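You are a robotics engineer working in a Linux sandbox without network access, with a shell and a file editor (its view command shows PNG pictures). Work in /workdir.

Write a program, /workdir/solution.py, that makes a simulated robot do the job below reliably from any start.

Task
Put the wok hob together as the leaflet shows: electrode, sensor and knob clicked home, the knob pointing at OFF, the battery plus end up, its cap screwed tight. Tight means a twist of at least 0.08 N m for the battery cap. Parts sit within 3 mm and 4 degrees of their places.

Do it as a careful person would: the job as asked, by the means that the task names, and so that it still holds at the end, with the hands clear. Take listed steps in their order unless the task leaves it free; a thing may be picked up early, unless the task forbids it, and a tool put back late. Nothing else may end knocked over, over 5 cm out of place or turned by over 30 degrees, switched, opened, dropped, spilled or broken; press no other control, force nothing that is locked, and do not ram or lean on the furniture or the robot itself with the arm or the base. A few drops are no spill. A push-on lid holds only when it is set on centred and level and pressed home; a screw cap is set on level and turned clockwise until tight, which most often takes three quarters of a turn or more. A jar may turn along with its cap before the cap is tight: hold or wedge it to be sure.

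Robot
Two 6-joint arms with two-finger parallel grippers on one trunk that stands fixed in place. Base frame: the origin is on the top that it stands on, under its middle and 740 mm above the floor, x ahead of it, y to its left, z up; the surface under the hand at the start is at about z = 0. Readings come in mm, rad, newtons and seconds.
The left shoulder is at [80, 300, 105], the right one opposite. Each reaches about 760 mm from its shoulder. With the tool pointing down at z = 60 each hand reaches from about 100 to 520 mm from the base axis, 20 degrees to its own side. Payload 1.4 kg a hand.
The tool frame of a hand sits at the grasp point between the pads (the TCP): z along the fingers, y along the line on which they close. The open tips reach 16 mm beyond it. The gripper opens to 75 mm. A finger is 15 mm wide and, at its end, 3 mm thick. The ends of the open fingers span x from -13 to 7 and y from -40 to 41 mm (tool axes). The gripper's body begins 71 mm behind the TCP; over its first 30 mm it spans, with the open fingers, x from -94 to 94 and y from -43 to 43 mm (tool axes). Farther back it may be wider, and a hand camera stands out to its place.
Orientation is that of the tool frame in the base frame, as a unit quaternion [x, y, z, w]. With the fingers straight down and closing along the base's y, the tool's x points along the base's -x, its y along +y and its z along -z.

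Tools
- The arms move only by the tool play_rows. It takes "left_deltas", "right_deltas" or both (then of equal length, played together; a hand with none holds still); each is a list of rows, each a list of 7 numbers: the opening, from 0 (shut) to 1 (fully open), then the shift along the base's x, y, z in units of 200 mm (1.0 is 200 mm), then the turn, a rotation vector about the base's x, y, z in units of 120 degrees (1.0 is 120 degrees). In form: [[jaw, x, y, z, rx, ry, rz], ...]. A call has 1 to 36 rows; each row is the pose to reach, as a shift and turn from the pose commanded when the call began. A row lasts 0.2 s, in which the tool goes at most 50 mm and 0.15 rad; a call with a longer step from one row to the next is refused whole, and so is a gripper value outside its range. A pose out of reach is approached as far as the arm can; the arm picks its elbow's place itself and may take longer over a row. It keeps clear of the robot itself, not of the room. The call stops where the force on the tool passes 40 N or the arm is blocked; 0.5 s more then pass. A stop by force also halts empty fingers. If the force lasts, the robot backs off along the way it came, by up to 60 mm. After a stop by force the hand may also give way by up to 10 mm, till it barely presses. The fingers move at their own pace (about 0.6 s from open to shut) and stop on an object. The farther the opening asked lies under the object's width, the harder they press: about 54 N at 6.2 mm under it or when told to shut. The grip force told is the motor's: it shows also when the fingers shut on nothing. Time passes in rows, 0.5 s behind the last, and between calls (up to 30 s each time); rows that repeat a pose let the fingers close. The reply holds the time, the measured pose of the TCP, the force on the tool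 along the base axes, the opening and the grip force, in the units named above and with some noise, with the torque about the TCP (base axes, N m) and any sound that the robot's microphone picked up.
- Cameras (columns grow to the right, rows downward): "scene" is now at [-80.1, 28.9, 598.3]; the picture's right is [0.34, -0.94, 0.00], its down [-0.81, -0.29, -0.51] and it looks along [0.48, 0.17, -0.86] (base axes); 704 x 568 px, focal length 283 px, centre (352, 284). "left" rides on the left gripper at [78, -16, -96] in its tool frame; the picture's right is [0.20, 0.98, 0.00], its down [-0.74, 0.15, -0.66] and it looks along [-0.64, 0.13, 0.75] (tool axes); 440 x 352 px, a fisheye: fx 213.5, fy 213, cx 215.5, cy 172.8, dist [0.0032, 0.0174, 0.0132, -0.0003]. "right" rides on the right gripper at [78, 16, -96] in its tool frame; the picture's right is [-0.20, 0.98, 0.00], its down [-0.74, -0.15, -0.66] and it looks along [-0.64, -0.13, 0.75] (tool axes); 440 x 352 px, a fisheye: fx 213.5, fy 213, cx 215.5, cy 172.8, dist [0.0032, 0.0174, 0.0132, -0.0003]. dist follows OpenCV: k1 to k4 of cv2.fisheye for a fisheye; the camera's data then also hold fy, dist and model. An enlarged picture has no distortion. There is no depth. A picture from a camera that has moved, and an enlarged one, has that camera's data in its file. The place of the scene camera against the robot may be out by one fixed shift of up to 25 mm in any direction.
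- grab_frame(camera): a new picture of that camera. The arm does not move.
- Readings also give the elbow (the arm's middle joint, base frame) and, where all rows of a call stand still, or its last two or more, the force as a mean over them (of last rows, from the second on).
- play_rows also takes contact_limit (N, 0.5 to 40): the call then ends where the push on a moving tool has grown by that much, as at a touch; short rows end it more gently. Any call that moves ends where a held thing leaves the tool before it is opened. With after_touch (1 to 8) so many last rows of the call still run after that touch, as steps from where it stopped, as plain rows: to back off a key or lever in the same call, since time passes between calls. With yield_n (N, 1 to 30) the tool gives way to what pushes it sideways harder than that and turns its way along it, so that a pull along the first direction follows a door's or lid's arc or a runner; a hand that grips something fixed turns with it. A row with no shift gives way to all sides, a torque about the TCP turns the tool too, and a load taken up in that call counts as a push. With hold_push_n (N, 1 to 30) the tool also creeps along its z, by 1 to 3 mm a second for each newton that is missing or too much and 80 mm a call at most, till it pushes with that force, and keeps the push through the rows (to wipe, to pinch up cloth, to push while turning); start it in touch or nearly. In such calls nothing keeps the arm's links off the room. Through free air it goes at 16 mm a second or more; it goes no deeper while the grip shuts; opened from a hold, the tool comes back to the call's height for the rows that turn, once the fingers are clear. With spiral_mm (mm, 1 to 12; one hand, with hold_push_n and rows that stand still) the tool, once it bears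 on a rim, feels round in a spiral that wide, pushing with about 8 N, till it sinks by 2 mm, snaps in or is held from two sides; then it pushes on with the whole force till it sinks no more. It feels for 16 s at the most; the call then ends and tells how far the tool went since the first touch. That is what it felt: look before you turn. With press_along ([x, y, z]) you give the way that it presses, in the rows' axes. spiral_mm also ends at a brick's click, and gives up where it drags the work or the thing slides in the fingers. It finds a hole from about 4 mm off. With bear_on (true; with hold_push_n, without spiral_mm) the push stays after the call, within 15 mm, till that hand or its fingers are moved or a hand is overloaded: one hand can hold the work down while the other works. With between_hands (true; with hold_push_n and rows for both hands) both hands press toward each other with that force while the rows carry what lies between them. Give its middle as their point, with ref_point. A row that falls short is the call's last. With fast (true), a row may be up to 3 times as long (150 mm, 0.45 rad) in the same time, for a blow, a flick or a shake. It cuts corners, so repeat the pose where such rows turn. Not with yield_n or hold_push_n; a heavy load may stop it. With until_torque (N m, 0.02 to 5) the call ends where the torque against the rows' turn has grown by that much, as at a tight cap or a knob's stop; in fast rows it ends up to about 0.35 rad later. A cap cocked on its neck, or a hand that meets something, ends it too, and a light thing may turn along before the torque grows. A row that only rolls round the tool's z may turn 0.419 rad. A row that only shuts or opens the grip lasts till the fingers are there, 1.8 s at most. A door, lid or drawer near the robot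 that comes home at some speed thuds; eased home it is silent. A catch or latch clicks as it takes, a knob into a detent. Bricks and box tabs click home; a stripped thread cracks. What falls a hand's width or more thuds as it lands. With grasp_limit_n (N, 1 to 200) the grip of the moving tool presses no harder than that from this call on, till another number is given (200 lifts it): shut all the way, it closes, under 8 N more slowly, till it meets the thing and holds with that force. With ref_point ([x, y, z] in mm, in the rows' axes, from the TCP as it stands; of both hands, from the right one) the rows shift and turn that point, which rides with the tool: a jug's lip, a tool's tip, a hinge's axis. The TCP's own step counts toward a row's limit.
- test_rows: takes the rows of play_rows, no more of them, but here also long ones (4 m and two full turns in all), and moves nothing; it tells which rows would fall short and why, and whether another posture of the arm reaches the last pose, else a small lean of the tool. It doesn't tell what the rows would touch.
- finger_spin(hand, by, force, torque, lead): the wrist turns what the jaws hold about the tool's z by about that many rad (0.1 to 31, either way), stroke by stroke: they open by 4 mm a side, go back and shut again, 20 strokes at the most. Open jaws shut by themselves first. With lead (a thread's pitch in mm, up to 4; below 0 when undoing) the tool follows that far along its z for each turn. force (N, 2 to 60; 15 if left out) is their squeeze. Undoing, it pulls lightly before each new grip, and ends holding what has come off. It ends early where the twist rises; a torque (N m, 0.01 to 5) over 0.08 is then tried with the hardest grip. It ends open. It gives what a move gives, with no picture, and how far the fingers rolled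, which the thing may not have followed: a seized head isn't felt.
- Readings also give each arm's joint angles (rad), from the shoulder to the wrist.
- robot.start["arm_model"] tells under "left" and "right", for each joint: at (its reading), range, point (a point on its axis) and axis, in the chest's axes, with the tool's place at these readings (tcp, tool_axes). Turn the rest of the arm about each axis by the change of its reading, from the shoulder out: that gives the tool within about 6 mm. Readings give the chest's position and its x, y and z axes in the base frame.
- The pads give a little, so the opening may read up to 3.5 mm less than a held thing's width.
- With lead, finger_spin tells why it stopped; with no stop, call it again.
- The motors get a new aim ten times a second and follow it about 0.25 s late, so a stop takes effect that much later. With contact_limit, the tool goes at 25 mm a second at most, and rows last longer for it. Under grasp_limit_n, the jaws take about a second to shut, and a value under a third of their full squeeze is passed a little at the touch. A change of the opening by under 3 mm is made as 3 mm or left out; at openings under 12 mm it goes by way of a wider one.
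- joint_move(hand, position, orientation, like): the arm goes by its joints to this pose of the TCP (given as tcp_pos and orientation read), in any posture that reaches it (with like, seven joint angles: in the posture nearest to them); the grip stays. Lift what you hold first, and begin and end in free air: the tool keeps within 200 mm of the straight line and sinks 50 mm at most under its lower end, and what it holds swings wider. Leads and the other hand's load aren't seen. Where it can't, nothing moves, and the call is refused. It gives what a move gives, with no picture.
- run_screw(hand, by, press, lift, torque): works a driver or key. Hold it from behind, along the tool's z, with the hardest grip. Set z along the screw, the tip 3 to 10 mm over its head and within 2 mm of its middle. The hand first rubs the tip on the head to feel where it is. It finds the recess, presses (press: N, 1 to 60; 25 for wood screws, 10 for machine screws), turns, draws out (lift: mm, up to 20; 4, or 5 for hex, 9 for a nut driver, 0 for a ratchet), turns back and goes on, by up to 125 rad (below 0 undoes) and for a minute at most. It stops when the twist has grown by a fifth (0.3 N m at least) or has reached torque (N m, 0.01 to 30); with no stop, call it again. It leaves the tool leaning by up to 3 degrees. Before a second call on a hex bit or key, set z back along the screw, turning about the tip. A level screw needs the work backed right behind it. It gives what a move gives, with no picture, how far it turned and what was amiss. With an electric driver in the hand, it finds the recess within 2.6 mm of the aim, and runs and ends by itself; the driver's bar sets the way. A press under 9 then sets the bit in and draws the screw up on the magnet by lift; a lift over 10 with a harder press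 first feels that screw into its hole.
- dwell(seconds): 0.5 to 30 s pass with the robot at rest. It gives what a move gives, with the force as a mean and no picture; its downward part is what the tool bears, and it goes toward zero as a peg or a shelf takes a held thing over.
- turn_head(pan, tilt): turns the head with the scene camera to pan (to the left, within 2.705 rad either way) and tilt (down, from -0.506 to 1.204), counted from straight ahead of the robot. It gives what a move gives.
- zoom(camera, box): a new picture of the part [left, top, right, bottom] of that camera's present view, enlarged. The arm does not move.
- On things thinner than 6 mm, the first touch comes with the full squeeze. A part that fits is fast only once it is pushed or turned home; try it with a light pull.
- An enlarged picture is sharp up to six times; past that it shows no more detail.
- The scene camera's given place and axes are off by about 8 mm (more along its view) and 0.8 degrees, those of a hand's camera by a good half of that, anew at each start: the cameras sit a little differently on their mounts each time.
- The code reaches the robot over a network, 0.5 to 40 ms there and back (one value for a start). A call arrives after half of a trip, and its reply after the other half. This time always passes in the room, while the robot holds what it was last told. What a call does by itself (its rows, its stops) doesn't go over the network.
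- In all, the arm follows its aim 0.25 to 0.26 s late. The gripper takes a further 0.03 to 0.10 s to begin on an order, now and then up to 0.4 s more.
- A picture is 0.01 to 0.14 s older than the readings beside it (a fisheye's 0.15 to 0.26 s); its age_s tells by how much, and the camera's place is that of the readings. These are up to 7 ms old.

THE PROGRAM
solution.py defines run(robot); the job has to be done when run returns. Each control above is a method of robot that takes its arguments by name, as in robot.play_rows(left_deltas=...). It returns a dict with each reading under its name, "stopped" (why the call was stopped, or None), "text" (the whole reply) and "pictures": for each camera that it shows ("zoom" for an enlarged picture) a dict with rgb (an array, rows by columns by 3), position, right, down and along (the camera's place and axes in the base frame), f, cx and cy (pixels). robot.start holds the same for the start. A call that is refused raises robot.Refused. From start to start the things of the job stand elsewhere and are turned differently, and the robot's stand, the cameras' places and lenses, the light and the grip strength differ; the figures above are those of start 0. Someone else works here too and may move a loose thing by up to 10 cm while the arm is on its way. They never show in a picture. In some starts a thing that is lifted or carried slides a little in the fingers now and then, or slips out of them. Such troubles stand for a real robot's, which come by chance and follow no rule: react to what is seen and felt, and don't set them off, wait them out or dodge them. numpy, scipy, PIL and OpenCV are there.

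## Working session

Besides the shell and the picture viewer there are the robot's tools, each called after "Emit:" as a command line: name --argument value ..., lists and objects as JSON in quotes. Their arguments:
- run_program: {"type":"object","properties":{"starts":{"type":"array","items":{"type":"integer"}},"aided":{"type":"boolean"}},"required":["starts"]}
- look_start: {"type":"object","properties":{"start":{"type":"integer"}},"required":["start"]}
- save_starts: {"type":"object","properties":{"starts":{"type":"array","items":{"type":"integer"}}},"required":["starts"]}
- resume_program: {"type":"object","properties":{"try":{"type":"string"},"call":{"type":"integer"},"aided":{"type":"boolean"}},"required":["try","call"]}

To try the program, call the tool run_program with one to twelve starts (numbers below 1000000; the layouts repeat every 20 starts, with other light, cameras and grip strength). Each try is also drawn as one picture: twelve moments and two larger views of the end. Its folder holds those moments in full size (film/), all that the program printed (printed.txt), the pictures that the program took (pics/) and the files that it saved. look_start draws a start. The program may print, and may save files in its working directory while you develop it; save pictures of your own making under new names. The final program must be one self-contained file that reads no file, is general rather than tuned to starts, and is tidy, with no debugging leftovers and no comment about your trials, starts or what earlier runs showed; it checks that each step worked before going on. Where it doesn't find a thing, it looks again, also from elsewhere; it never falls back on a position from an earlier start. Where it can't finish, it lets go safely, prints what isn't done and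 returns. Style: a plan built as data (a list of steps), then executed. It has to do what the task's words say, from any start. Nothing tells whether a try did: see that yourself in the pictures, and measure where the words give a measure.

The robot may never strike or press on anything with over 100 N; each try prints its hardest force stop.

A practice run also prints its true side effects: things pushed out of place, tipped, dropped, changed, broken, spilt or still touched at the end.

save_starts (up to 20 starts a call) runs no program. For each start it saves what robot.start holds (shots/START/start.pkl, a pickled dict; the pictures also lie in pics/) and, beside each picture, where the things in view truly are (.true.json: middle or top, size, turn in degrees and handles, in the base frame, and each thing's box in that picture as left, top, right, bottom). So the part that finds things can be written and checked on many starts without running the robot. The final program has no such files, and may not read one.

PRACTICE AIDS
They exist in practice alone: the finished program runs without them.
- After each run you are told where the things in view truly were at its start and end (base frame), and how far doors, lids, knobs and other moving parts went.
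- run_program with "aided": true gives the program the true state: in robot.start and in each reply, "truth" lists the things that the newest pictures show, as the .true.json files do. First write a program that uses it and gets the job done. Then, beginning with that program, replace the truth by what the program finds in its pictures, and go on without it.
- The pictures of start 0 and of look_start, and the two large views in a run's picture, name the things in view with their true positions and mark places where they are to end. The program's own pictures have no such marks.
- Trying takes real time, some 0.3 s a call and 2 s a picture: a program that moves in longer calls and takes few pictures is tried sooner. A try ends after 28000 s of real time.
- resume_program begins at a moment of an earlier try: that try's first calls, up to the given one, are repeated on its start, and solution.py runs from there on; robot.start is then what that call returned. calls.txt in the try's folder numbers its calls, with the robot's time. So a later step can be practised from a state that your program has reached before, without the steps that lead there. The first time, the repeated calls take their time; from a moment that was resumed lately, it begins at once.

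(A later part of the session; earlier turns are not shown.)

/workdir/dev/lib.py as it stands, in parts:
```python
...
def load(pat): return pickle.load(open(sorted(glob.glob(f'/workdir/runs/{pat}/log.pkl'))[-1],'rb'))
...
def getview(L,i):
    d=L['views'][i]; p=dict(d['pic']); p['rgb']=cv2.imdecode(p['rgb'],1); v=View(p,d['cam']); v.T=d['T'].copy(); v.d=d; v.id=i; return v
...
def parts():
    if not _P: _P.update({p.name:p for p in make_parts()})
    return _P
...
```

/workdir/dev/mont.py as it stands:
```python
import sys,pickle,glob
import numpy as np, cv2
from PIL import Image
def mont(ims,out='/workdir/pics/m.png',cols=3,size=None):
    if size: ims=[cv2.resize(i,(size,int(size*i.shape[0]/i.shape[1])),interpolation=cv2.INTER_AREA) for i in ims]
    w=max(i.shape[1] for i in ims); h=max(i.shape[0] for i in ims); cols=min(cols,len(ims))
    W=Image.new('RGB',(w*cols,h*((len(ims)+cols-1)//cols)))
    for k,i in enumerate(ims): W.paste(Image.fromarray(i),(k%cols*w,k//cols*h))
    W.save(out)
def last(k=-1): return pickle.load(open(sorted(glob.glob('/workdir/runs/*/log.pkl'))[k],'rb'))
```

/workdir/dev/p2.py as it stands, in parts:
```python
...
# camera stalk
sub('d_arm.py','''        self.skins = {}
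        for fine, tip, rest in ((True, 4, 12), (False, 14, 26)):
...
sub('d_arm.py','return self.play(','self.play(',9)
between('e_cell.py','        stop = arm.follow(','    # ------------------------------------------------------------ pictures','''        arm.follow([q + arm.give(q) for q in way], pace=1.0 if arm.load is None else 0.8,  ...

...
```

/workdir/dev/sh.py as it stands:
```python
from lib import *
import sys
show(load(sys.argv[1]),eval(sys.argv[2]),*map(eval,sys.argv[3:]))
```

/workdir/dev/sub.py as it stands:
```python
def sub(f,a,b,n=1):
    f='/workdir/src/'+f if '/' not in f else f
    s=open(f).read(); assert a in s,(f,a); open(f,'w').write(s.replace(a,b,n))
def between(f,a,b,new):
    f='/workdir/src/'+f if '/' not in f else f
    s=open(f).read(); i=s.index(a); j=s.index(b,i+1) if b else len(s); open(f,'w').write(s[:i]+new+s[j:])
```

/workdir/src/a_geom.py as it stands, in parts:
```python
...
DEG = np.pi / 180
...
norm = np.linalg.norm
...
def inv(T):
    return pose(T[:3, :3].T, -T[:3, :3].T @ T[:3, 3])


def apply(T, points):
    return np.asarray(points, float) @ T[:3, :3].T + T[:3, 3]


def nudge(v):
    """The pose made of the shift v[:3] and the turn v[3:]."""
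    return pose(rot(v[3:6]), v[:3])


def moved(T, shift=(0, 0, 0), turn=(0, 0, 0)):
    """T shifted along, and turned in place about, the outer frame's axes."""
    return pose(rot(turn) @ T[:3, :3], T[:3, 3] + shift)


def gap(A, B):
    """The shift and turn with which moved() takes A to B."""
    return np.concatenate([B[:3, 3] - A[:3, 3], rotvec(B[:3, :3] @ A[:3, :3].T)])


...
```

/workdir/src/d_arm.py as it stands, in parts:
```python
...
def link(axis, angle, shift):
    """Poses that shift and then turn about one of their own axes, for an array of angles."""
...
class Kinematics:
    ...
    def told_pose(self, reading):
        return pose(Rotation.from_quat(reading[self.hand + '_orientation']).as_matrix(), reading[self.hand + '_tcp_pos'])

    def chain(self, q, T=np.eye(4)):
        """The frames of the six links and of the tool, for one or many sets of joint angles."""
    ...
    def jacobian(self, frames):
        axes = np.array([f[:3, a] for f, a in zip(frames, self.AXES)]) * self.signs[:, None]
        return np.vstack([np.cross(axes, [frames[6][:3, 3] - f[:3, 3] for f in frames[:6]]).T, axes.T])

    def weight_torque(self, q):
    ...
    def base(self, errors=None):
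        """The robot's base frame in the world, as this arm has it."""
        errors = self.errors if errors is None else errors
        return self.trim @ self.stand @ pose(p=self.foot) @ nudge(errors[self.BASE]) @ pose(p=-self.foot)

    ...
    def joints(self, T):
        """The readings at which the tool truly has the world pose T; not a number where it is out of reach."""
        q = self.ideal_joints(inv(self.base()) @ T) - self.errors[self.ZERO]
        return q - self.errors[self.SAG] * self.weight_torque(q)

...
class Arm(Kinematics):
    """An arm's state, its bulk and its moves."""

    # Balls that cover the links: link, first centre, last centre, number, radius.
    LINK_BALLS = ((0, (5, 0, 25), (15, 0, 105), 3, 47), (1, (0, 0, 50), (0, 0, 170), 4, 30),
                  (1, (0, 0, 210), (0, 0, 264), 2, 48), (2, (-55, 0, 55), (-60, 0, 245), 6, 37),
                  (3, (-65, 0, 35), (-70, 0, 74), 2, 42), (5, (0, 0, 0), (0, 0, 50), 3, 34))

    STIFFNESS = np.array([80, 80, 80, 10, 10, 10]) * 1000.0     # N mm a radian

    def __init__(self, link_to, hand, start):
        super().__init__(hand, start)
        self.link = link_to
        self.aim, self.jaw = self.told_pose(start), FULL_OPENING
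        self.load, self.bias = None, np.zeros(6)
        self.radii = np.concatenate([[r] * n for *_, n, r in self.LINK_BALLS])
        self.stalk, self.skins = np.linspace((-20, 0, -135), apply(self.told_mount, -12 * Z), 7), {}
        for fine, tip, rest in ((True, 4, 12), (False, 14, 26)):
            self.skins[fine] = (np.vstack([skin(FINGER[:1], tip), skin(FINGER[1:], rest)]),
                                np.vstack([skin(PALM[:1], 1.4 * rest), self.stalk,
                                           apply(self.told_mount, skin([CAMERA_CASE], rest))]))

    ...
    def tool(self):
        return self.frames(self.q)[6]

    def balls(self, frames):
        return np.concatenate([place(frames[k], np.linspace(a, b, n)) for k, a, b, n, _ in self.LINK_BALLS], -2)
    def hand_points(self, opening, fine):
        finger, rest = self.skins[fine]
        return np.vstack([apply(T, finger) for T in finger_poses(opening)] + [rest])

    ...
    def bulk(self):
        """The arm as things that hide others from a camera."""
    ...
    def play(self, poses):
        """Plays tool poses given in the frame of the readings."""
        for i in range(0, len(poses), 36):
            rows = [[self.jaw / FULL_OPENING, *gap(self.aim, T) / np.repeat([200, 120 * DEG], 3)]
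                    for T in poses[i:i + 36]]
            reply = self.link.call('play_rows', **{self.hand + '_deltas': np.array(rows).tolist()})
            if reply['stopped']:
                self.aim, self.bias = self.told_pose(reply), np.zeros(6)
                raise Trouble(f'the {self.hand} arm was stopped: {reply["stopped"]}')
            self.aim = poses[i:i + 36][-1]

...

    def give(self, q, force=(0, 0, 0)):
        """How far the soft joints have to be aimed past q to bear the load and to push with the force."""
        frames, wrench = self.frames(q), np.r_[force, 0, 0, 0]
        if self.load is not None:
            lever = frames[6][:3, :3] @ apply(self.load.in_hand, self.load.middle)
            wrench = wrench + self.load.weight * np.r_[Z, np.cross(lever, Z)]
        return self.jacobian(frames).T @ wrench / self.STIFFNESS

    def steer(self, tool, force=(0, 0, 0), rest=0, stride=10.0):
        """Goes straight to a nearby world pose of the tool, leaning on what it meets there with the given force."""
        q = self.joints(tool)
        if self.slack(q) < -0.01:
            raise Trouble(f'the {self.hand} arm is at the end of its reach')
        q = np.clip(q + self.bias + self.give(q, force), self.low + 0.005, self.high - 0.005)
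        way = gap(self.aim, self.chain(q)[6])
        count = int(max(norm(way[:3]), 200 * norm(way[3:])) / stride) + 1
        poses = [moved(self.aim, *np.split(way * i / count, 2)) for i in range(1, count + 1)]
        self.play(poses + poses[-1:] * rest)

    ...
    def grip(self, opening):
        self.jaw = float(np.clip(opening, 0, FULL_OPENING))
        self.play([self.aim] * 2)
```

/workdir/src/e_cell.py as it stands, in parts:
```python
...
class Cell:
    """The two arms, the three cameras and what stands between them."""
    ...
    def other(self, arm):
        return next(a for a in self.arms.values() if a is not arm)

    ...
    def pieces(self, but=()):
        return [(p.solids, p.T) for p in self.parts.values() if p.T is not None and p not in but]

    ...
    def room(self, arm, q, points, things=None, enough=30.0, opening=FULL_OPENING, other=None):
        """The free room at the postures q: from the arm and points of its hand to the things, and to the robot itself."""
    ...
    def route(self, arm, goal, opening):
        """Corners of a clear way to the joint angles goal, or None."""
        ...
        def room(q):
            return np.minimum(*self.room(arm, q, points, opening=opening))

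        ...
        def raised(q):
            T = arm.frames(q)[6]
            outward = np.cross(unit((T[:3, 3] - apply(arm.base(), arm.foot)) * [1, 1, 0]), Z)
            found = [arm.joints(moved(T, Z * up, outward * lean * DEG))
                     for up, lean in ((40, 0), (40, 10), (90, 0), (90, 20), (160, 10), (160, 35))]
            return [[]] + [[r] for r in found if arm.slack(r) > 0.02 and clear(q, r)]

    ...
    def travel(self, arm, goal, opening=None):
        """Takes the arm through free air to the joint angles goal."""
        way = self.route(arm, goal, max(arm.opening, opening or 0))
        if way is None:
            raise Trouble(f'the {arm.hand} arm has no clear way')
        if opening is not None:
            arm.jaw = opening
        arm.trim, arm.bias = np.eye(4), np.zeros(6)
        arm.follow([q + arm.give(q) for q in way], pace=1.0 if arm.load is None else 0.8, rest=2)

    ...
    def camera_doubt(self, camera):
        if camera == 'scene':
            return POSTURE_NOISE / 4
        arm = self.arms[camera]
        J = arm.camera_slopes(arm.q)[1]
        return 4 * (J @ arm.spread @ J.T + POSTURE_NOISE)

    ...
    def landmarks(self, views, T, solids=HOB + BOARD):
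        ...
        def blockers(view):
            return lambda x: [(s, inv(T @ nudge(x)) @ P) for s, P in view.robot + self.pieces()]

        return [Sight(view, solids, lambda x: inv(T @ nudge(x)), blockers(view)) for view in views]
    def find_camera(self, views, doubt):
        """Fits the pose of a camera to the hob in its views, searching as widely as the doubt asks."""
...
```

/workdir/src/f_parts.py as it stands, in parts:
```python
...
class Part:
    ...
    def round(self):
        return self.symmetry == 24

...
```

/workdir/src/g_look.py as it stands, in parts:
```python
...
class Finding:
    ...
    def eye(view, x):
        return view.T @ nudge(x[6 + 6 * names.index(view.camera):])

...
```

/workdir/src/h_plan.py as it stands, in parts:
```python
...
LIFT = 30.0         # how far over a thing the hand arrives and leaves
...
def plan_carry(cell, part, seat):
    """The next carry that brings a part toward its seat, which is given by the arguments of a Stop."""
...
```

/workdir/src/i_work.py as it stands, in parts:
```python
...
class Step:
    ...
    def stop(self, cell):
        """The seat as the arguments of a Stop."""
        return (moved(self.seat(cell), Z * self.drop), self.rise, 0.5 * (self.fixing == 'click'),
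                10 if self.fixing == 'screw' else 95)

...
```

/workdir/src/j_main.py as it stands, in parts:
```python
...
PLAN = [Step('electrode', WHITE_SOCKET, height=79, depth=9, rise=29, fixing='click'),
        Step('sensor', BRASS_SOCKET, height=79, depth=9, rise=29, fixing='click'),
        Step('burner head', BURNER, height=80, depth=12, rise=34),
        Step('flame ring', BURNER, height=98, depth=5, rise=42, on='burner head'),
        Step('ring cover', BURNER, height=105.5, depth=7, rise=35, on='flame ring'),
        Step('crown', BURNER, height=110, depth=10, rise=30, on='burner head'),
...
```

View /workdir/pics/m.png

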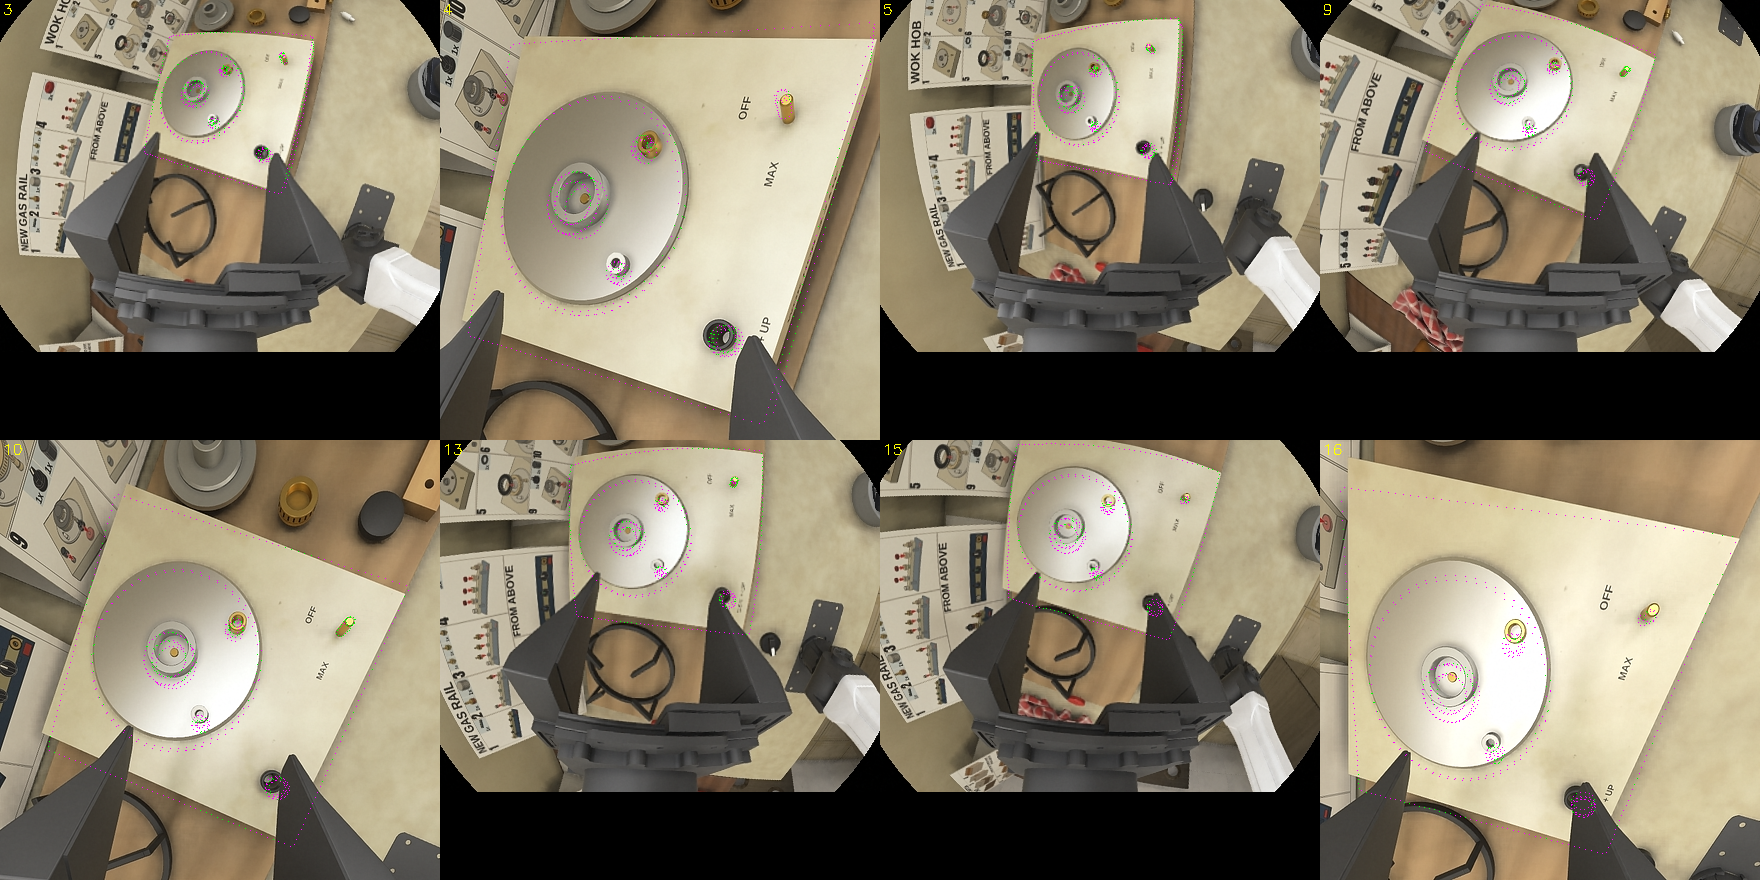

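```bash
cd /workdir/dev; cat >> lib.py <<'E'
class Fake: pass
def cell_at(L,i):
    """cell as it was at view i"""
    r=Fake(); r.start=L['start']; c=Cell(r); d=L['views'][i]
    c.link.reading=[x['r'] for x in L['calls'][:d['call']] if 'left_tcp_pos' in x['r']][-1]
    for h,a in c.arms.items():
        a.errors,a.stand=d['arms'][h]['errors'],d['arms'][h]['stand']; a.trim=d['arms'][h]['tool']@inv(a.tool)
    st=[S for n,S in L.get('states',{}).items() if n<=d['call']]
    if st:
        S=st[-1]; c.wood=S['wood']; c.lenses['scene'].T=S['scene']
        for h,a in c.arms.items(): a.spread=S['arms'][h]['spread']
        for k,(T,ls,se) in S['parts'].items(): c.parts[k].seated=se
    for k,T in d['parts'].items(): c.parts[k].T=T
    return c
def view_at(L,c,i):
    v=getview(L,i); v.robot=[t for a in c.arms.values() for t in a.bulk()]; _LOG['views']=L['views']; return v
E
cat > q2.py <<'E'
from lib import *
L=load('016_start4')
for i in range(3,17,2):
    c=cell_at(L,i); vs=[view_at(L,c,j) for j in (i,i+1)]
    f=c.find_camera(vs,c.camera_doubt('left')); print(i,round(f.share,2),f.counts,f.x[:3],f.x[3:]/DEG)
E
python3 q2.py; python3 - <<'E'
from sub import *
sub('e_cell.py',"""            return lambda x: [(s, inv(T @ nudge(x)) @ P) for s, P in view.robot + self.pieces()]
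""","""            return lambda x: [(s, inv(T @ nudge(x)) @ P) for s, P in self.pieces()] + [
                (s, inv(view.T) @ P) for s, P in view.robot]
""")
E
echo after; python3 q2.py
```

```text
3 0.38 [315, 434] [-2.49 -6.05 -5.75] [-1.35  0.29 -0.08]
5 0.0 [0, 0] [0. 0. 0.] [0. 0. 0.]
7 0.0 [0, 0] [0. 0. 0.] [0. 0. 0.]
9 0.33 [304, 353] [-4.05 -0.95 -1.63] [-0.47  0.85 -0.01]
11 0.0 [0, 0] [0. 0. 0.] [0. 0. 0.]
13 0.31 [339, 425] [-1.55  2.97  2.17] [ 0.65  0.36 -0.06]
15 0.96 [242, 323] [-5.14 13.08  3.38] [ 0.57  2.45 -2.76]
after
3 0.91 [301, 421] [-6.72 16.06 -2.95] [ 1.34  2.11 -3.26]
5 0.92 [334, 444] [-3.38 13.09 -0.02] [ 0.72  2.33 -2.91]
7 0.94 [302, 380] [-4.83 15.05 -0.84] [ 1.15  2.28 -2.73]
9 0.94 [310, 361] [-7.2  15.17 -1.1 ] [ 1.15  2.42 -2.66]
11 0.92 [351, 371] [-9.   15.65 -1.78] [ 1.22  2.44 -2.61]
13 0.93 [322, 409] [-3.55 14.53  0.15] [ 0.94  2.31 -3.04]
15 0.94 [293, 345] [-5.02 12.89  3.3 ] [ 0.53  2.43 -2.77]
```

```bash
cd /workdir; n=$(grep -n "sensor cost" runs/016_start13/notes.txt | head -1 | cut -d: -f1); sed -n "$((n-22)),$((n+75))p" runs/016_start13/notes.txt | cut -c1-190 | grep -v "measure.* 0\.[0-4]"
```

```text
[187s c135 v70] true (array([-11.,  44., 108.]), 149.0, 0, [90.0, 125.0]) [-10.93  44.25 107.31] 0.28
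[190s c136 v70]   h 9.31 10.50 [0.23 0.39] [0.25 0.03 0.08] [-0.4, 1.0, 1.3]
[191s c137 v70]   h 7.81 9.76 [-0.54 -0.22] [ 0.26  0.01 -0.  ] [-3.4, -3.4, -1.3]
[192s c138 v70]   h 6.31 9.47 [-1.51 -0.31] [ 0.24  0.28 -0.01] [-0.3, -1.4, -0.7]
[193s c139 v70]   h 4.81 8.19 [-0.74  0.92] [0.2  0.34 0.33] [-2.8, -3.1, -0.3]
[196s c140 v70]   h 3.31 8.33 [-0.93  0.48] [0.29 0.34 0.24] [-0.5, 0.7, 1.2]
[199s c141 v70]   F 3 [-0.19  0.53  6.    0.1  -0.11 -0.14] [-0.3, -0.5, 0.4] [-0.1, -0.03, 0.0]
[202s c142 v70]   F 6 [-0.24  1.18 -0.04  0.91  0.24  0.03] [1.7, -1.3, 2.4] [-0.09, -0.01, 0.01]
[205s c143 v70]   F 2 [-0.49 -0.02  0.73  0.23 -0.1  -0.16] [1.3, 1.3, 2.7] [0.01, 0.03, 0.02]
[208s c144 v70]   F 4 [-0.28  0.43  0.31  0.33 -0.11 -0.07] [-0.1, -0.7, 2.9] [0.02, 0.03, 0.01]
[211s c145 v70]   F 6 [-0.4   0.9  -0.99  0.56  0.02  0.  ] [-0.7, -0.7, 4.9] [-0.05, -0.02, 0.01]
[214s c146 v70]   F 9 [-0.31  1.53 -1.89  0.53 -0.13  0.08] [0.0, -1.1, 9.2] [-0.04, 0.03, 0.02]
[216s c147 v70]   F 12 [-0.51  1.73 -2.47  0.62 -0.17  0.06] [-0.4, -1.3, 12.3] [-0.1, 0.07, 0.04]
[220s c148 v70]    > play_rows None ['heard: snap']
[220s c148 v70]   F 15 [-0.94  1.52 -4.29  0.57 -0.01  0.18] [-1.3, -0.7, 14.5] [-0.13, 0.1, 0.04]
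[224s c149 v70]    > play_rows None ['heard: pop']
[227s c151 v70]    > play_rows None ['heard: snap']
[230s c155 v72] PUT electrode [ 0.21 -0.01  0.09  0.  ] (array([-11.,  44.,  97.]), 149.0, 0, [79.0, 114.0])
[230s c155 v72] STATE
[231s c156 v73] HOB 0.97 [ 0.01  0.01  0.   -0.   -0.    0.01]
[232s c158 v75] sensor cost 3.68 [('R', 60, 13, 1.2, '')]
[240s c162 v77] true (array([-190., -321.,    7.]), -61.0, 90, [0.0, 13.0]) [-189.43 -321.83    7.45]
[241s c163 v77] settle 1 [ 0.65 -0.18 -1.44] [-0.36 -0.06  0.4 ]
[244s c167 v77] settle 4 [-0.24  0.23  0.53] [ 0.2   0.05 -0.11]
[245s c168 v77] grip 11.40 58.30 [0.3, -0.7, 1.1]
[248s c171 v79] true (array([-190., -322.,   38.]), 100.0, 91, [31.0, 45.0]) [-188.93 -322.53   38.37] 90.76
[257s c174 v79] settle 2 [ 0.5  -0.49 -0.37] [ 0.14  0.19 -0.04]
[258s c176 v81] true (array([-12., -43., 116.]), -60.0, 0, [97.0, 134.0]) [-12.03 -43.51 115.04] 0.23
[266s c184 v81] settle 8 [-0.74 -0.12  2.63] [ 0.14 -0.34  0.3 ]
[267s c186 v83] true (array([-10., -44., 108.]), -60.0, 0, [89.0, 126.0]) [ -9.72 -43.96 107.77] 0.16
[274s c194 v83] settle 8 [-0.23  0.31 -0.24] [-0.11  0.02 -0.02]
[275s c196 v85] true (array([-11., -45., 109.]), -60.0, 0, [91.0, 128.0]) [-10.42 -44.57 109.31] 0.18
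[277s c198 v85] settle 2 [ 0.13  0.05 -0.65] [-0.04  0.07 -0.09]
[279s c200 v87] true (array([-10., -45., 111.]), -60.0, 0, [92.0, 129.0]) [ -9.98 -44.7  110.66] 0.10
[286s c208 v87] settle 8 [-0.92 -0.73  0.02] [-0.13  0.24  0.09]
[287s c209 v87]   h 10.48 10.82 [-0.58 -0.19] [-0.03  0.1   0.12] [1.5, 0.5, 0.4]
[288s c210 v87]   h 8.98 8.48 [ 0.25 -0.07] [-0.02 -0.05  0.06] [4.6, 0.3, 1.4]
[290s c211 v87]   h 7.48 7.09 [ 0.24 -0.49] [-0.03 -0.12  0.09] [2.7, 1.5, 1.7]
[291s c212 v87]   h 5.98 6.19 [ 0.92 -0.4 ] [-0.07  0.01 -0.16] [0.8, -0.2, -0.9]
[292s c213 v87]   h 4.48 6.22 [-0.16  0.16] [-0.15  0.09 -0.08] [-1.8, 0.3, -0.8]
[292s c214 v87]   h 2.98 5.90 [-0.26  0.14] [-0.13  0.15 -0.11] [0.2, 0.4, 0.9]
[294s c215 v87]   h -0.02 2.71 [ 0.47 -0.6 ] [-0.11  0.13 -0.23] [5.5, 1.7, 1.0]
[295s c216 v87]   h -3.02 1.03 [-0.08 -0.35] [-0.2   0.12 -0.17] [2.4, 1.2, 2.6]
[297s c217 v87]   h -6.02 0.62 [ 0.49 -0.99] [-0.74 -0.14 -0.23] [-3.8, -2.3, 1.0]
[302s c218 v87]   F 9 [-0.89 -0.28 -2.02  0.08  0.21  0.08] [2.4, 0.5, 8.5] [0.12, 0.11, 0.01]
[305s c219 v87]   F 12 [-1.41 -1.14 -4.11 -0.1   0.33 -0.02] [-1.6, -0.7, 10.3] [0.14, 0.1, 0.02]
[309s c220 v87]   F 15 [-1.39 -1.67 -5.2  -0.2   0.33  0.05] [-1.2, -1.6, 12.6] [0.09, 0.14, 0.04]
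[313s c221 v87]   F 18 [-2.41 -1.08 -6.9  -0.4   0.57  0.03] [0.9, -1.4, 17.6] [0.04, 0.22, 0.03]
[317s c222 v87]   F 21 [-3.09 -1.97 -8.79 -0.62  0.75 -0.04] [1.4, -0.1, 20.1] [0.03, 0.25, 0.01]
[320s c223 v87]   F 24 [ -3.81  -2.53 -10.63  -0.67   0.81  -0.09] [0.4, -0.5, 23.4] [0.02, 0.31, 0.02]
[324s c224 v87]   F 27 [ -4.24  -3.08 -15.22  -1.16   1.3   -0.16] [-0.5, -0.5, 26.4] [0.06, 0.21, -0.04]
[328s c225 v87]   F 30 [ -4.38  -3.35 -16.87  -1.2    1.34  -0.26] [0.4, 0.6, 30.5] [-0.05, 0.26, -0.06]
[331s c226 v87]   F 33 [ -4.34  -3.44 -18.12  -1.23   1.23  -0.27] [1.1, -0.6, 32.6] [-0.06, 0.33, -0.05]
[334s c227 v87]   F 36 [ -4.43  -3.9  -19.16  -1.15   1.38  -0.44] [-1.6, -0.7, 34.6] [0.03, 0.28, -0.03]
[349s c230 v87]    > play_rows None ['heard: snap']
[352s c234 v89] PUT sensor False (array([-11., -44.,  98.]), -59.0, 0, [79.0, 116.0])
[352s c234 v89] TROUBLE the sensor does not click
[352s c234 v89] STATE
[354s c235 v90] HOB 0.95 [-0.01  0.02  0.   -0.   -0.    0.01]
[371s c257 v111] found sensor 0 1.02 [ -3.38 -42.85  88.59] 0.35 true (array([-11., -44.,  98.]), -59.0, 0, [79.0, 116.0])
[372s c257 v111] sensor cost 1.48 [('L', 15, 13, 0.9, '')]
[376s c260 v113] true (array([-11., -44.,  98.]), -59.0, 0, [79.0, 116.0]) [ -3.38 -42.85  88.59]
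[376s c260 v113] TROUBLE the sensor is not where it was
[376s c260 v113] STATE
[377s c261 v114] HOB 0.96 [-0.03  0.01  0.    0.   -0.    0.  ]
[393s c283 v135] found sensor 0 1.02 [ -3.37 -42.84  88.59] 0.32 true (array([-11., -44.,  98.]), -59.0, 0, [79.0, 116.0])
[393s c283 v135] sensor cost 2.19 [('R', 38, 13, 1.0, '')]
[399s c286 v137] true (array([-11., -44.,  98.]), -59.0, 0, [79.0, 116.0]) [ -3.37 -42.84  88.59]
[399s c286 v137] TROUBLE the sensor is not where it was
[399s c286 v137] STATE
[400s c287 v138] HOB 0.93 [-0.02  0.01  0.    0.   -0.    0.  ]
[404s c293 v144] found sensor 0 1.03 [ -3.25 -42.81  88.58] 0.26 true (array([-11., -44.,  98.]), -59.0, 0, [79.0, 116.0])
[405s c293 v144] sensor cost 2.22 [('L', 7, 13, 0.8, '')]
[412s c297 v146] true (array([-11., -44.,  98.]), -59.0, 0, [79.0, 116.0]) [ -3.25 -42.81  88.58]
[412s c297 v146] TROUBLE the sensor is not where it was
[412s c297 v146] STATE
[413s c298 v147] HOB 0.91 [-0.02  0.02  0.   -0.   -0.    0.01]
[429s c320 v168] found sensor 0 1.02 [ -3.36 -42.84  88.59] 0.32 true (array([-11., -44.,  98.]), -59.0, 0, [79.0, 116.0])
[430s c320 v168] sensor cost 2.42 [('L', 45, 13, 0.8, '')]
[435s c323 v170] true (array([-11., -44.,  98.]), -59.0, 0, [79.0, 116.0]) [ -3.36 -42.84  88.59]
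```

```bash
cd /workdir/dev; cat > q3.py <<'E'
from lib import *
L=load('016_start13')
for rng,name in ((range(146,154),'spark electrode'),(range(216,232),'flame sensor')):
  for i in rng:
    c=L['calls'][i]
    if c['name']!='play_rows': continue
    h=[k for k in c['kw']][0].split('_')[0]; r=c['r']; rows=np.array(c['kw'][h+'_deltas'])
    t=[t for t in r.get('truth') or [] if t['name']==name]
    print(i+1,h,len(rows),rows[-1]*[75,200,200,200,120,120,120],r[h+'_tcp_pos'],r[h+'_force'],r[h+'_opening'],t and (t[0]['centre'],t[0]['tilt']))
E
python3 q3.py; python3 sh.py 016_start13 '[84,85,86,87,88]' 380 5; ls ../runs/016_start13 ../runs/016_start13/film; ls ../runs/016_start13/pics | wc -l
```

```text
147 left 4 [  0.    -5.52   3.99 -11.17   1.82   2.23   0.7 ] [354.8, 189.1, 105.8] [-0.4, -1.3, 12.3] 11.2 ([361.0, 174.0, 98.0], 0)
148 left 4 [  0.    -6.04   4.12 -10.5    1.85   2.23   0.62] [354.5, 188.7, 103.7] [-1.3, -0.7, 14.5] 11.2 ([361.0, 174.0, 97.0], 0)
149 left 6 [  0.    22.18 -16.49  47.7   -7.67 -10.14  -3.29] [354.4, 186.6, 107.6] [-0.8, -0.6, 0.6] 11.2 ([361.0, 174.0, 97.0], 0)
150 left 1 [ 0.    1.48 -3.29  7.36 -1.21 -1.34 -0.87] [354.2, 186.2, 108.1] [-0.1, 0.9, 0.3] 11.2 ([361.0, 174.0, 97.0], 0)
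151 left 2 [24.4  0.   0.   0.   0.   0.   0. ] [353.6, 186.9, 107.5] [-0.8, -1.3, -0.3] 24.4 ([361.0, 174.0, 97.0], 0)
152 left 2 [24.4  -0.09  0.07 15.05  0.    0.    0.  ] [352.6, 186.6, 119.1] [1.6, 1.3, -1.6] 24.4 ([361.0, 174.0, 97.0], 0)
153 left 3 [24.4  -0.11  0.09 19.05  0.    0.    0.  ] [353.7, 187.5, 139.2] [0.0, -0.1, -1.5] 24.4 ([361.0, 174.0, 97.0], 0)
217 right 1 [ 0.   -0.04 -0.11 -3.   -0.05  0.03 -0.04] [360.3, 81.7, 114.0] [-3.8, -2.3, 1.0] 11.4 ([361.0, 86.0, 99.0], 1)
218 right 7 [  0.    -0.89 -16.66 -38.77  -8.47   1.46  -1.33] [359.9, 80.8, 111.3] [2.4, 0.5, 8.5] 11.4 ([361.0, 86.0, 99.0], 1)
219 right 4 [  0.    -1.28  -6.59 -16.59  -2.85   0.47  -0.3 ] [359.4, 80.2, 109.4] [-1.6, -0.7, 10.3] 11.4 ([361.0, 86.0, 99.0], 1)
220 right 4 [  0.    -1.68  -7.06 -15.64  -2.85   0.46  -0.23] [359.5, 79.7, 108.2] [-1.2, -1.6, 12.6] 11.4 ([361.0, 86.0, 99.0], 1)
221 right 4 [  0.    -1.97  -7.46 -14.23  -2.86   0.46  -0.15] [358.7, 80.5, 106.4] [0.9, -1.4, 17.6] 11.4 ([361.0, 86.0, 98.0], 1)
222 right 4 [  0.    -2.41  -7.94 -14.37  -2.86   0.45  -0.08] [358.0, 79.6, 104.6] [1.4, -0.1, 20.1] 11.4 ([361.0, 86.0, 98.0], 1)
223 right 4 [  0.    -2.8   -8.38 -14.07  -2.86   0.45  -0.01] [357.3, 79.0, 102.7] [0.4, -0.5, 23.4] 11.4 ([361.0, 86.0, 98.0], 1)
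224 right 4 [  0.    -3.13  -8.77 -13.51  -2.86   0.45   0.07] [357.0, 78.8, 98.1] [-0.5, -0.5, 26.4] 11.4 ([361.0, 86.0, 98.0], 1)
225 right 4 [  0.    -3.99  -9.51 -15.58  -2.86   0.45   0.14] [357.0, 78.7, 96.3] [0.4, 0.6, 30.5] 11.4 ([361.0, 86.0, 98.0], 1)
226 right 4 [  0.    -3.75  -9.49 -12.21  -2.86   0.45   0.21] [356.8, 78.5, 95.2] [1.1, -0.6, 32.6] 11.4 ([361.0, 86.0, 98.0], 1)
227 right 4 [  0.    -3.92  -9.74 -11.27  -2.85   0.46   0.29] [356.7, 78.1, 94.0] [-1.6, -0.7, 34.6] 11.4 ([361.0, 86.0, 98.0], 1)
228 right 18 [  0.    21.86  86.14 146.51  31.9   -3.64   0.43] [358.7, 81.1, 111.4] [-5.0, -2.6, 3.0] 11.4 ([361.0, 86.0, 98.0], 2)
229 right 3 [ 0.    2.01  4.7  22.18  3.91 -1.33  0.55] [359.9, 80.4, 113.0] [5.2, 1.5, 1.9] 11.4 ([361.0, 86.0, 98.0], 2)
230 right 2 [25.  0.  0.  0.  0.  0.  0.] [360.2, 80.2, 112.8] [0.2, 0.8, 0.9] 25.4 ([361.0, 86.0, 98.0], 0)
231 right 2 [25.   -0.05 -0.22 15.01 -0.   -0.   -0.  ] [358.0, 78.6, 121.4] [-3.7, -1.0, -1.4] 25.4 ([361.0, 86.0, 98.0], 0)
232 right 3 [25.   -0.08 -0.29 19.   -0.   -0.   -0.  ] [358.2, 79.1, 140.8] [-1.4, -1.0, -2.2] 25.4 ([361.0, 86.0, 98.0], 0)
../runs/016_start13:
calls.txt
film
film.png
log.pkl
notes.txt
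pics
printed.txt
solution.py

../runs/016_start13/film:
00_0s.png
01_15s.png
02_43s.png
03_70s.png
04_107s.png
05_133s.png
06_166s.png
07_196s.png
08_233s.png
09_273s.png
10_350s.png
11_404s.png
660
```

View /workdir/pics/m.png

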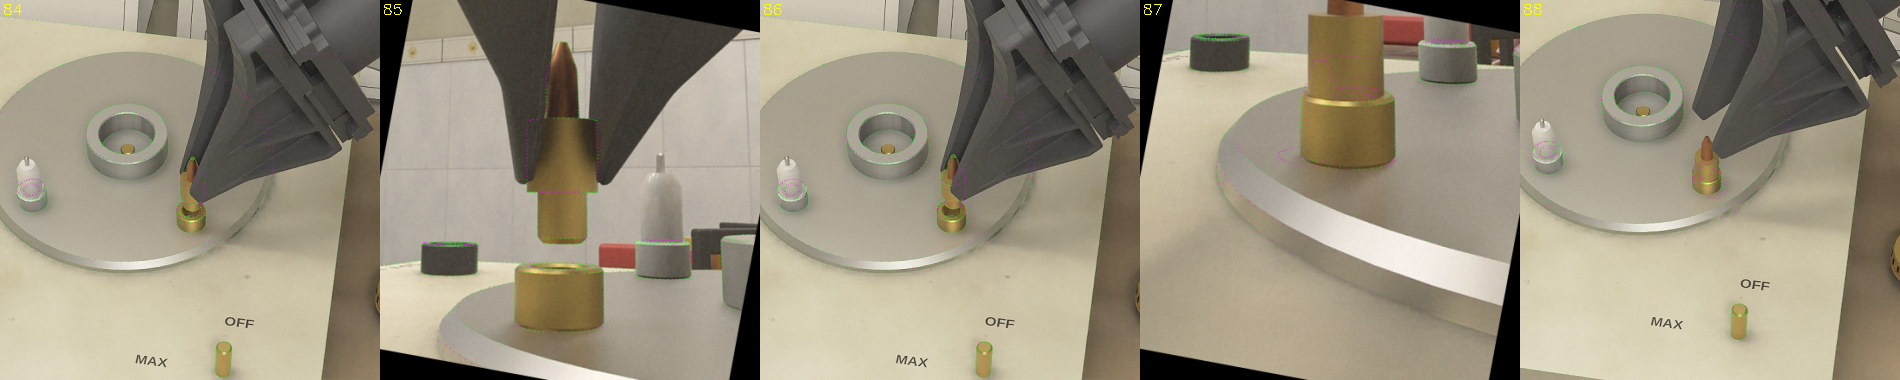

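```bash
cd /workdir/dev; python3 - <<'E'
from sub import *
sub('d_arm.py',"    STIFFNESS = np.array([80, 80, 80, 10, 10, 10]) * 1000.0     # N mm a radian","    STIFFNESS = np.array([80, 80, 80, 10, 10, 10])      # of the motors, N m a radian")
sub('d_arm.py',"        self.load, self.bias = None, np.zeros(6)\n","        self.load, self.force, self.bias = None, np.zeros(3), np.zeros(6)\n")
sub('d_arm.py',"""        return self.frames(self.q)[6]

    def balls""","""        q = self.q
        return self.frames(q, torque=self.weight_torque(q) - self.strain(q))[6]

    def balls""")
between('d_arm.py',"    def give(self","    def steer",'''    def strain(self, q):
        """The joints' torques with which the arm bears its load and pushes on what it touches."""
        frames, wrench = self.frames(q), np.r_[self.force, 0, 0, 0]
        if self.load is not None:
            lever = frames[6][:3, :3] @ apply(self.load.in_hand, self.load.middle)
            force = self.force + self.load.weight * Z
            wrench = np.r_[force, np.cross(lever, force)]
        return self.jacobian(frames).T @ wrench / 1000

    def give(self, q):
        """How far past q the motors have to be aimed, since they and the links yield to the strain."""
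        return self.strain(q) * (1 / self.STIFFNESS + self.errors[self.SAG])

''')
sub('d_arm.py',"""        q = np.clip(q + self.bias + self.give(q, force), self.low + 0.005, self.high - 0.005)
        way = gap(self.aim, self.chain(q)[6])
        count = int(max(norm(way[:3]), 200 * norm(way[3:])) / stride) + 1
        poses = [moved(self.aim, *np.split(way * i / count, 2)) for i in range(1, count + 1)]
""","""        self.force = np.array(force, float)
        q = np.clip(q + self.bias + self.give(q), self.low + 0.005, self.high - 0.005)
        way = gap(self.aim, self.chain(q)[6])
        count = int(max(norm(way[:3]), 200 * norm(way[3:])) / stride) + 1
        poses = [moved(self.aim, *np.split(way * i / count, 2)) for i in range(1, count + 1)]
""")
sub('d_arm.py',"self.aim, self.bias = self.told_pose(reply), np.zeros(6)","self.aim, self.force, self.bias = self.told_pose(reply), np.zeros(3), np.zeros(6)")
sub('e_cell.py',"arm.trim, arm.bias = np.eye(4), np.zeros(6)","arm.trim, arm.force, arm.bias = np.eye(4), np.zeros(3), np.zeros(6)")
E
grep -nE "squeeze|crown cover cost|no clear|found crown cover|STATE" ../runs/016_start7/notes.txt | sed -n 1,20p | cut -c1-200
cat > q4.py <<'E'
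from lib import *
L=load('016_start7')
c=cell_at(L,len(L['views'])-1)
step=PLAN[6]; p=c.parts[step.part]
k=plan_carry(c,p,step.stop(c)); a=k.arm; g=a.joints(raised(k.source@k.hold,LIFT))
print(p.centre,a.q,g,a.opening,k.grip.width+k.grip.spare,(k.source@k.hold)[:3],apply(a.base(),a.foot), c.other(a).q)
for op in (48,75):
    print(op,c.room(a,np.array([a.q,g,a.joints(k.source@k.hold)]),a.hand_points(op,False),opening=op), c.route(a,g,op))
print(np.array(c.room(a,np.linspace(a.q,g,14),a.hand_points(48,False),opening=48)))
E
python3 q4.py
```

```text
26:[88s c66 v46] found crown cover 0 1.03 [-187.98 -354.32    7.99] 0.17 true (array([-188., -354.,    8.]), -162.0, 0, [0.0, 16.0])
31:[89s c66 v46] STATE
73:[173s c127 v61] STATE
114:[263s c196 v78] STATE
203:[365s c260 v95] STATE
227:[416s c302 v108] STATE
255:[475s c354 v123] STATE
286:[540s c411 v138] STATE
288:[546s c414 v141] squeeze left 42 0.01 [-0.58  0.14 -0.61  0.28 -0.59 -0.8 ]
289:[547s c414 v141] squeeze right 42 -0.22 [-0.03  0.65  0.2   0.38  0.09 -0.07]
290:[547s c414 v141] crown cover cost 13.84 [('L', 48, 42, 3.9, [-105.0, 0.0, 72.0]), ('L', 23, 42, 1.2, '')]
291:[553s c415 v141] TROUBLE the left arm has no clear way
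292:[553s c415 v141] STATE
294:[560s c418 v144] squeeze left 42 0.02 [ 0.04  0.52 -0.18 -0.01 -0.29 -0.97]
295:[560s c418 v144] squeeze right 42 -0.22 [-0.7  -0.3  -0.21 -0.24 -0.26  1.  ]
296:[561s c418 v144] crown cover cost 13.95 [('L', 46, 42, 3.9, [-235.0, -125.0, 0.0]), ('L', 23, 42, 1.2, '')]
297:[562s c418 v144] TROUBLE the left arm has no clear way
298:[562s c418 v144] STATE
300:[571s c421 v147] squeeze left 42 0.02 [ 0.04  0.52 -0.18 -0.01 -0.29 -0.97]
301:[571s c421 v147] squeeze right 42 -0.22 [-0.7  -0.3  -0.21 -0.24 -0.26  1.  ]
[3s c0 v0] squeeze left 42 0.02 [ 0.04  0.52 -0.18 -0.01 -0.29 -0.97]
[4s c0 v0] squeeze right 42 -0.22 [-0.7  -0.3  -0.21 -0.24 -0.26  1.  ]
[4s c0 v0] crown cover cost 13.95 [('L', 46, 42, 3.9, [-235.0, -125.0, 0.0]), ('L', 23, 42, 1.2, '')]
[-187.98 -354.32    7.99] [-0.25 -0.6   1.74  0.61  1.57  0.  ] [ 1.29  1.05  0.67  0.63  1.19 -0.19] 24.1 48 [[  -0.02    0.98   -0.18 -184.21]
 [   0.7    -0.11   -0.7  -344.6 ]
 [  -0.71   -0.14   -0.69   19.58]] [-302.47  270.32   -0.89] [-0.25 -0.6   1.74  0.61  1.57 -0.  ]
48 (array([30.  , 16.03,  1.74]), array([130.15,   8.22,   7.31])) None
75 (array([30.  ,  3.48, -3.73]), array([130.15,  -0.68,  -6.14])) [array([ 1.29,  1.05,  0.67,  0.63,  1.19, -0.19])]
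[[ 30.    30.    30.    30.    30.    30.    30.    30.    30.    30.    30.    30.    30.    16.03]
 [130.15 130.05 129.96 129.86 129.75 129.65 129.54 129.43 129.32 129.21 108.66  59.17  22.98   8.22]]
```

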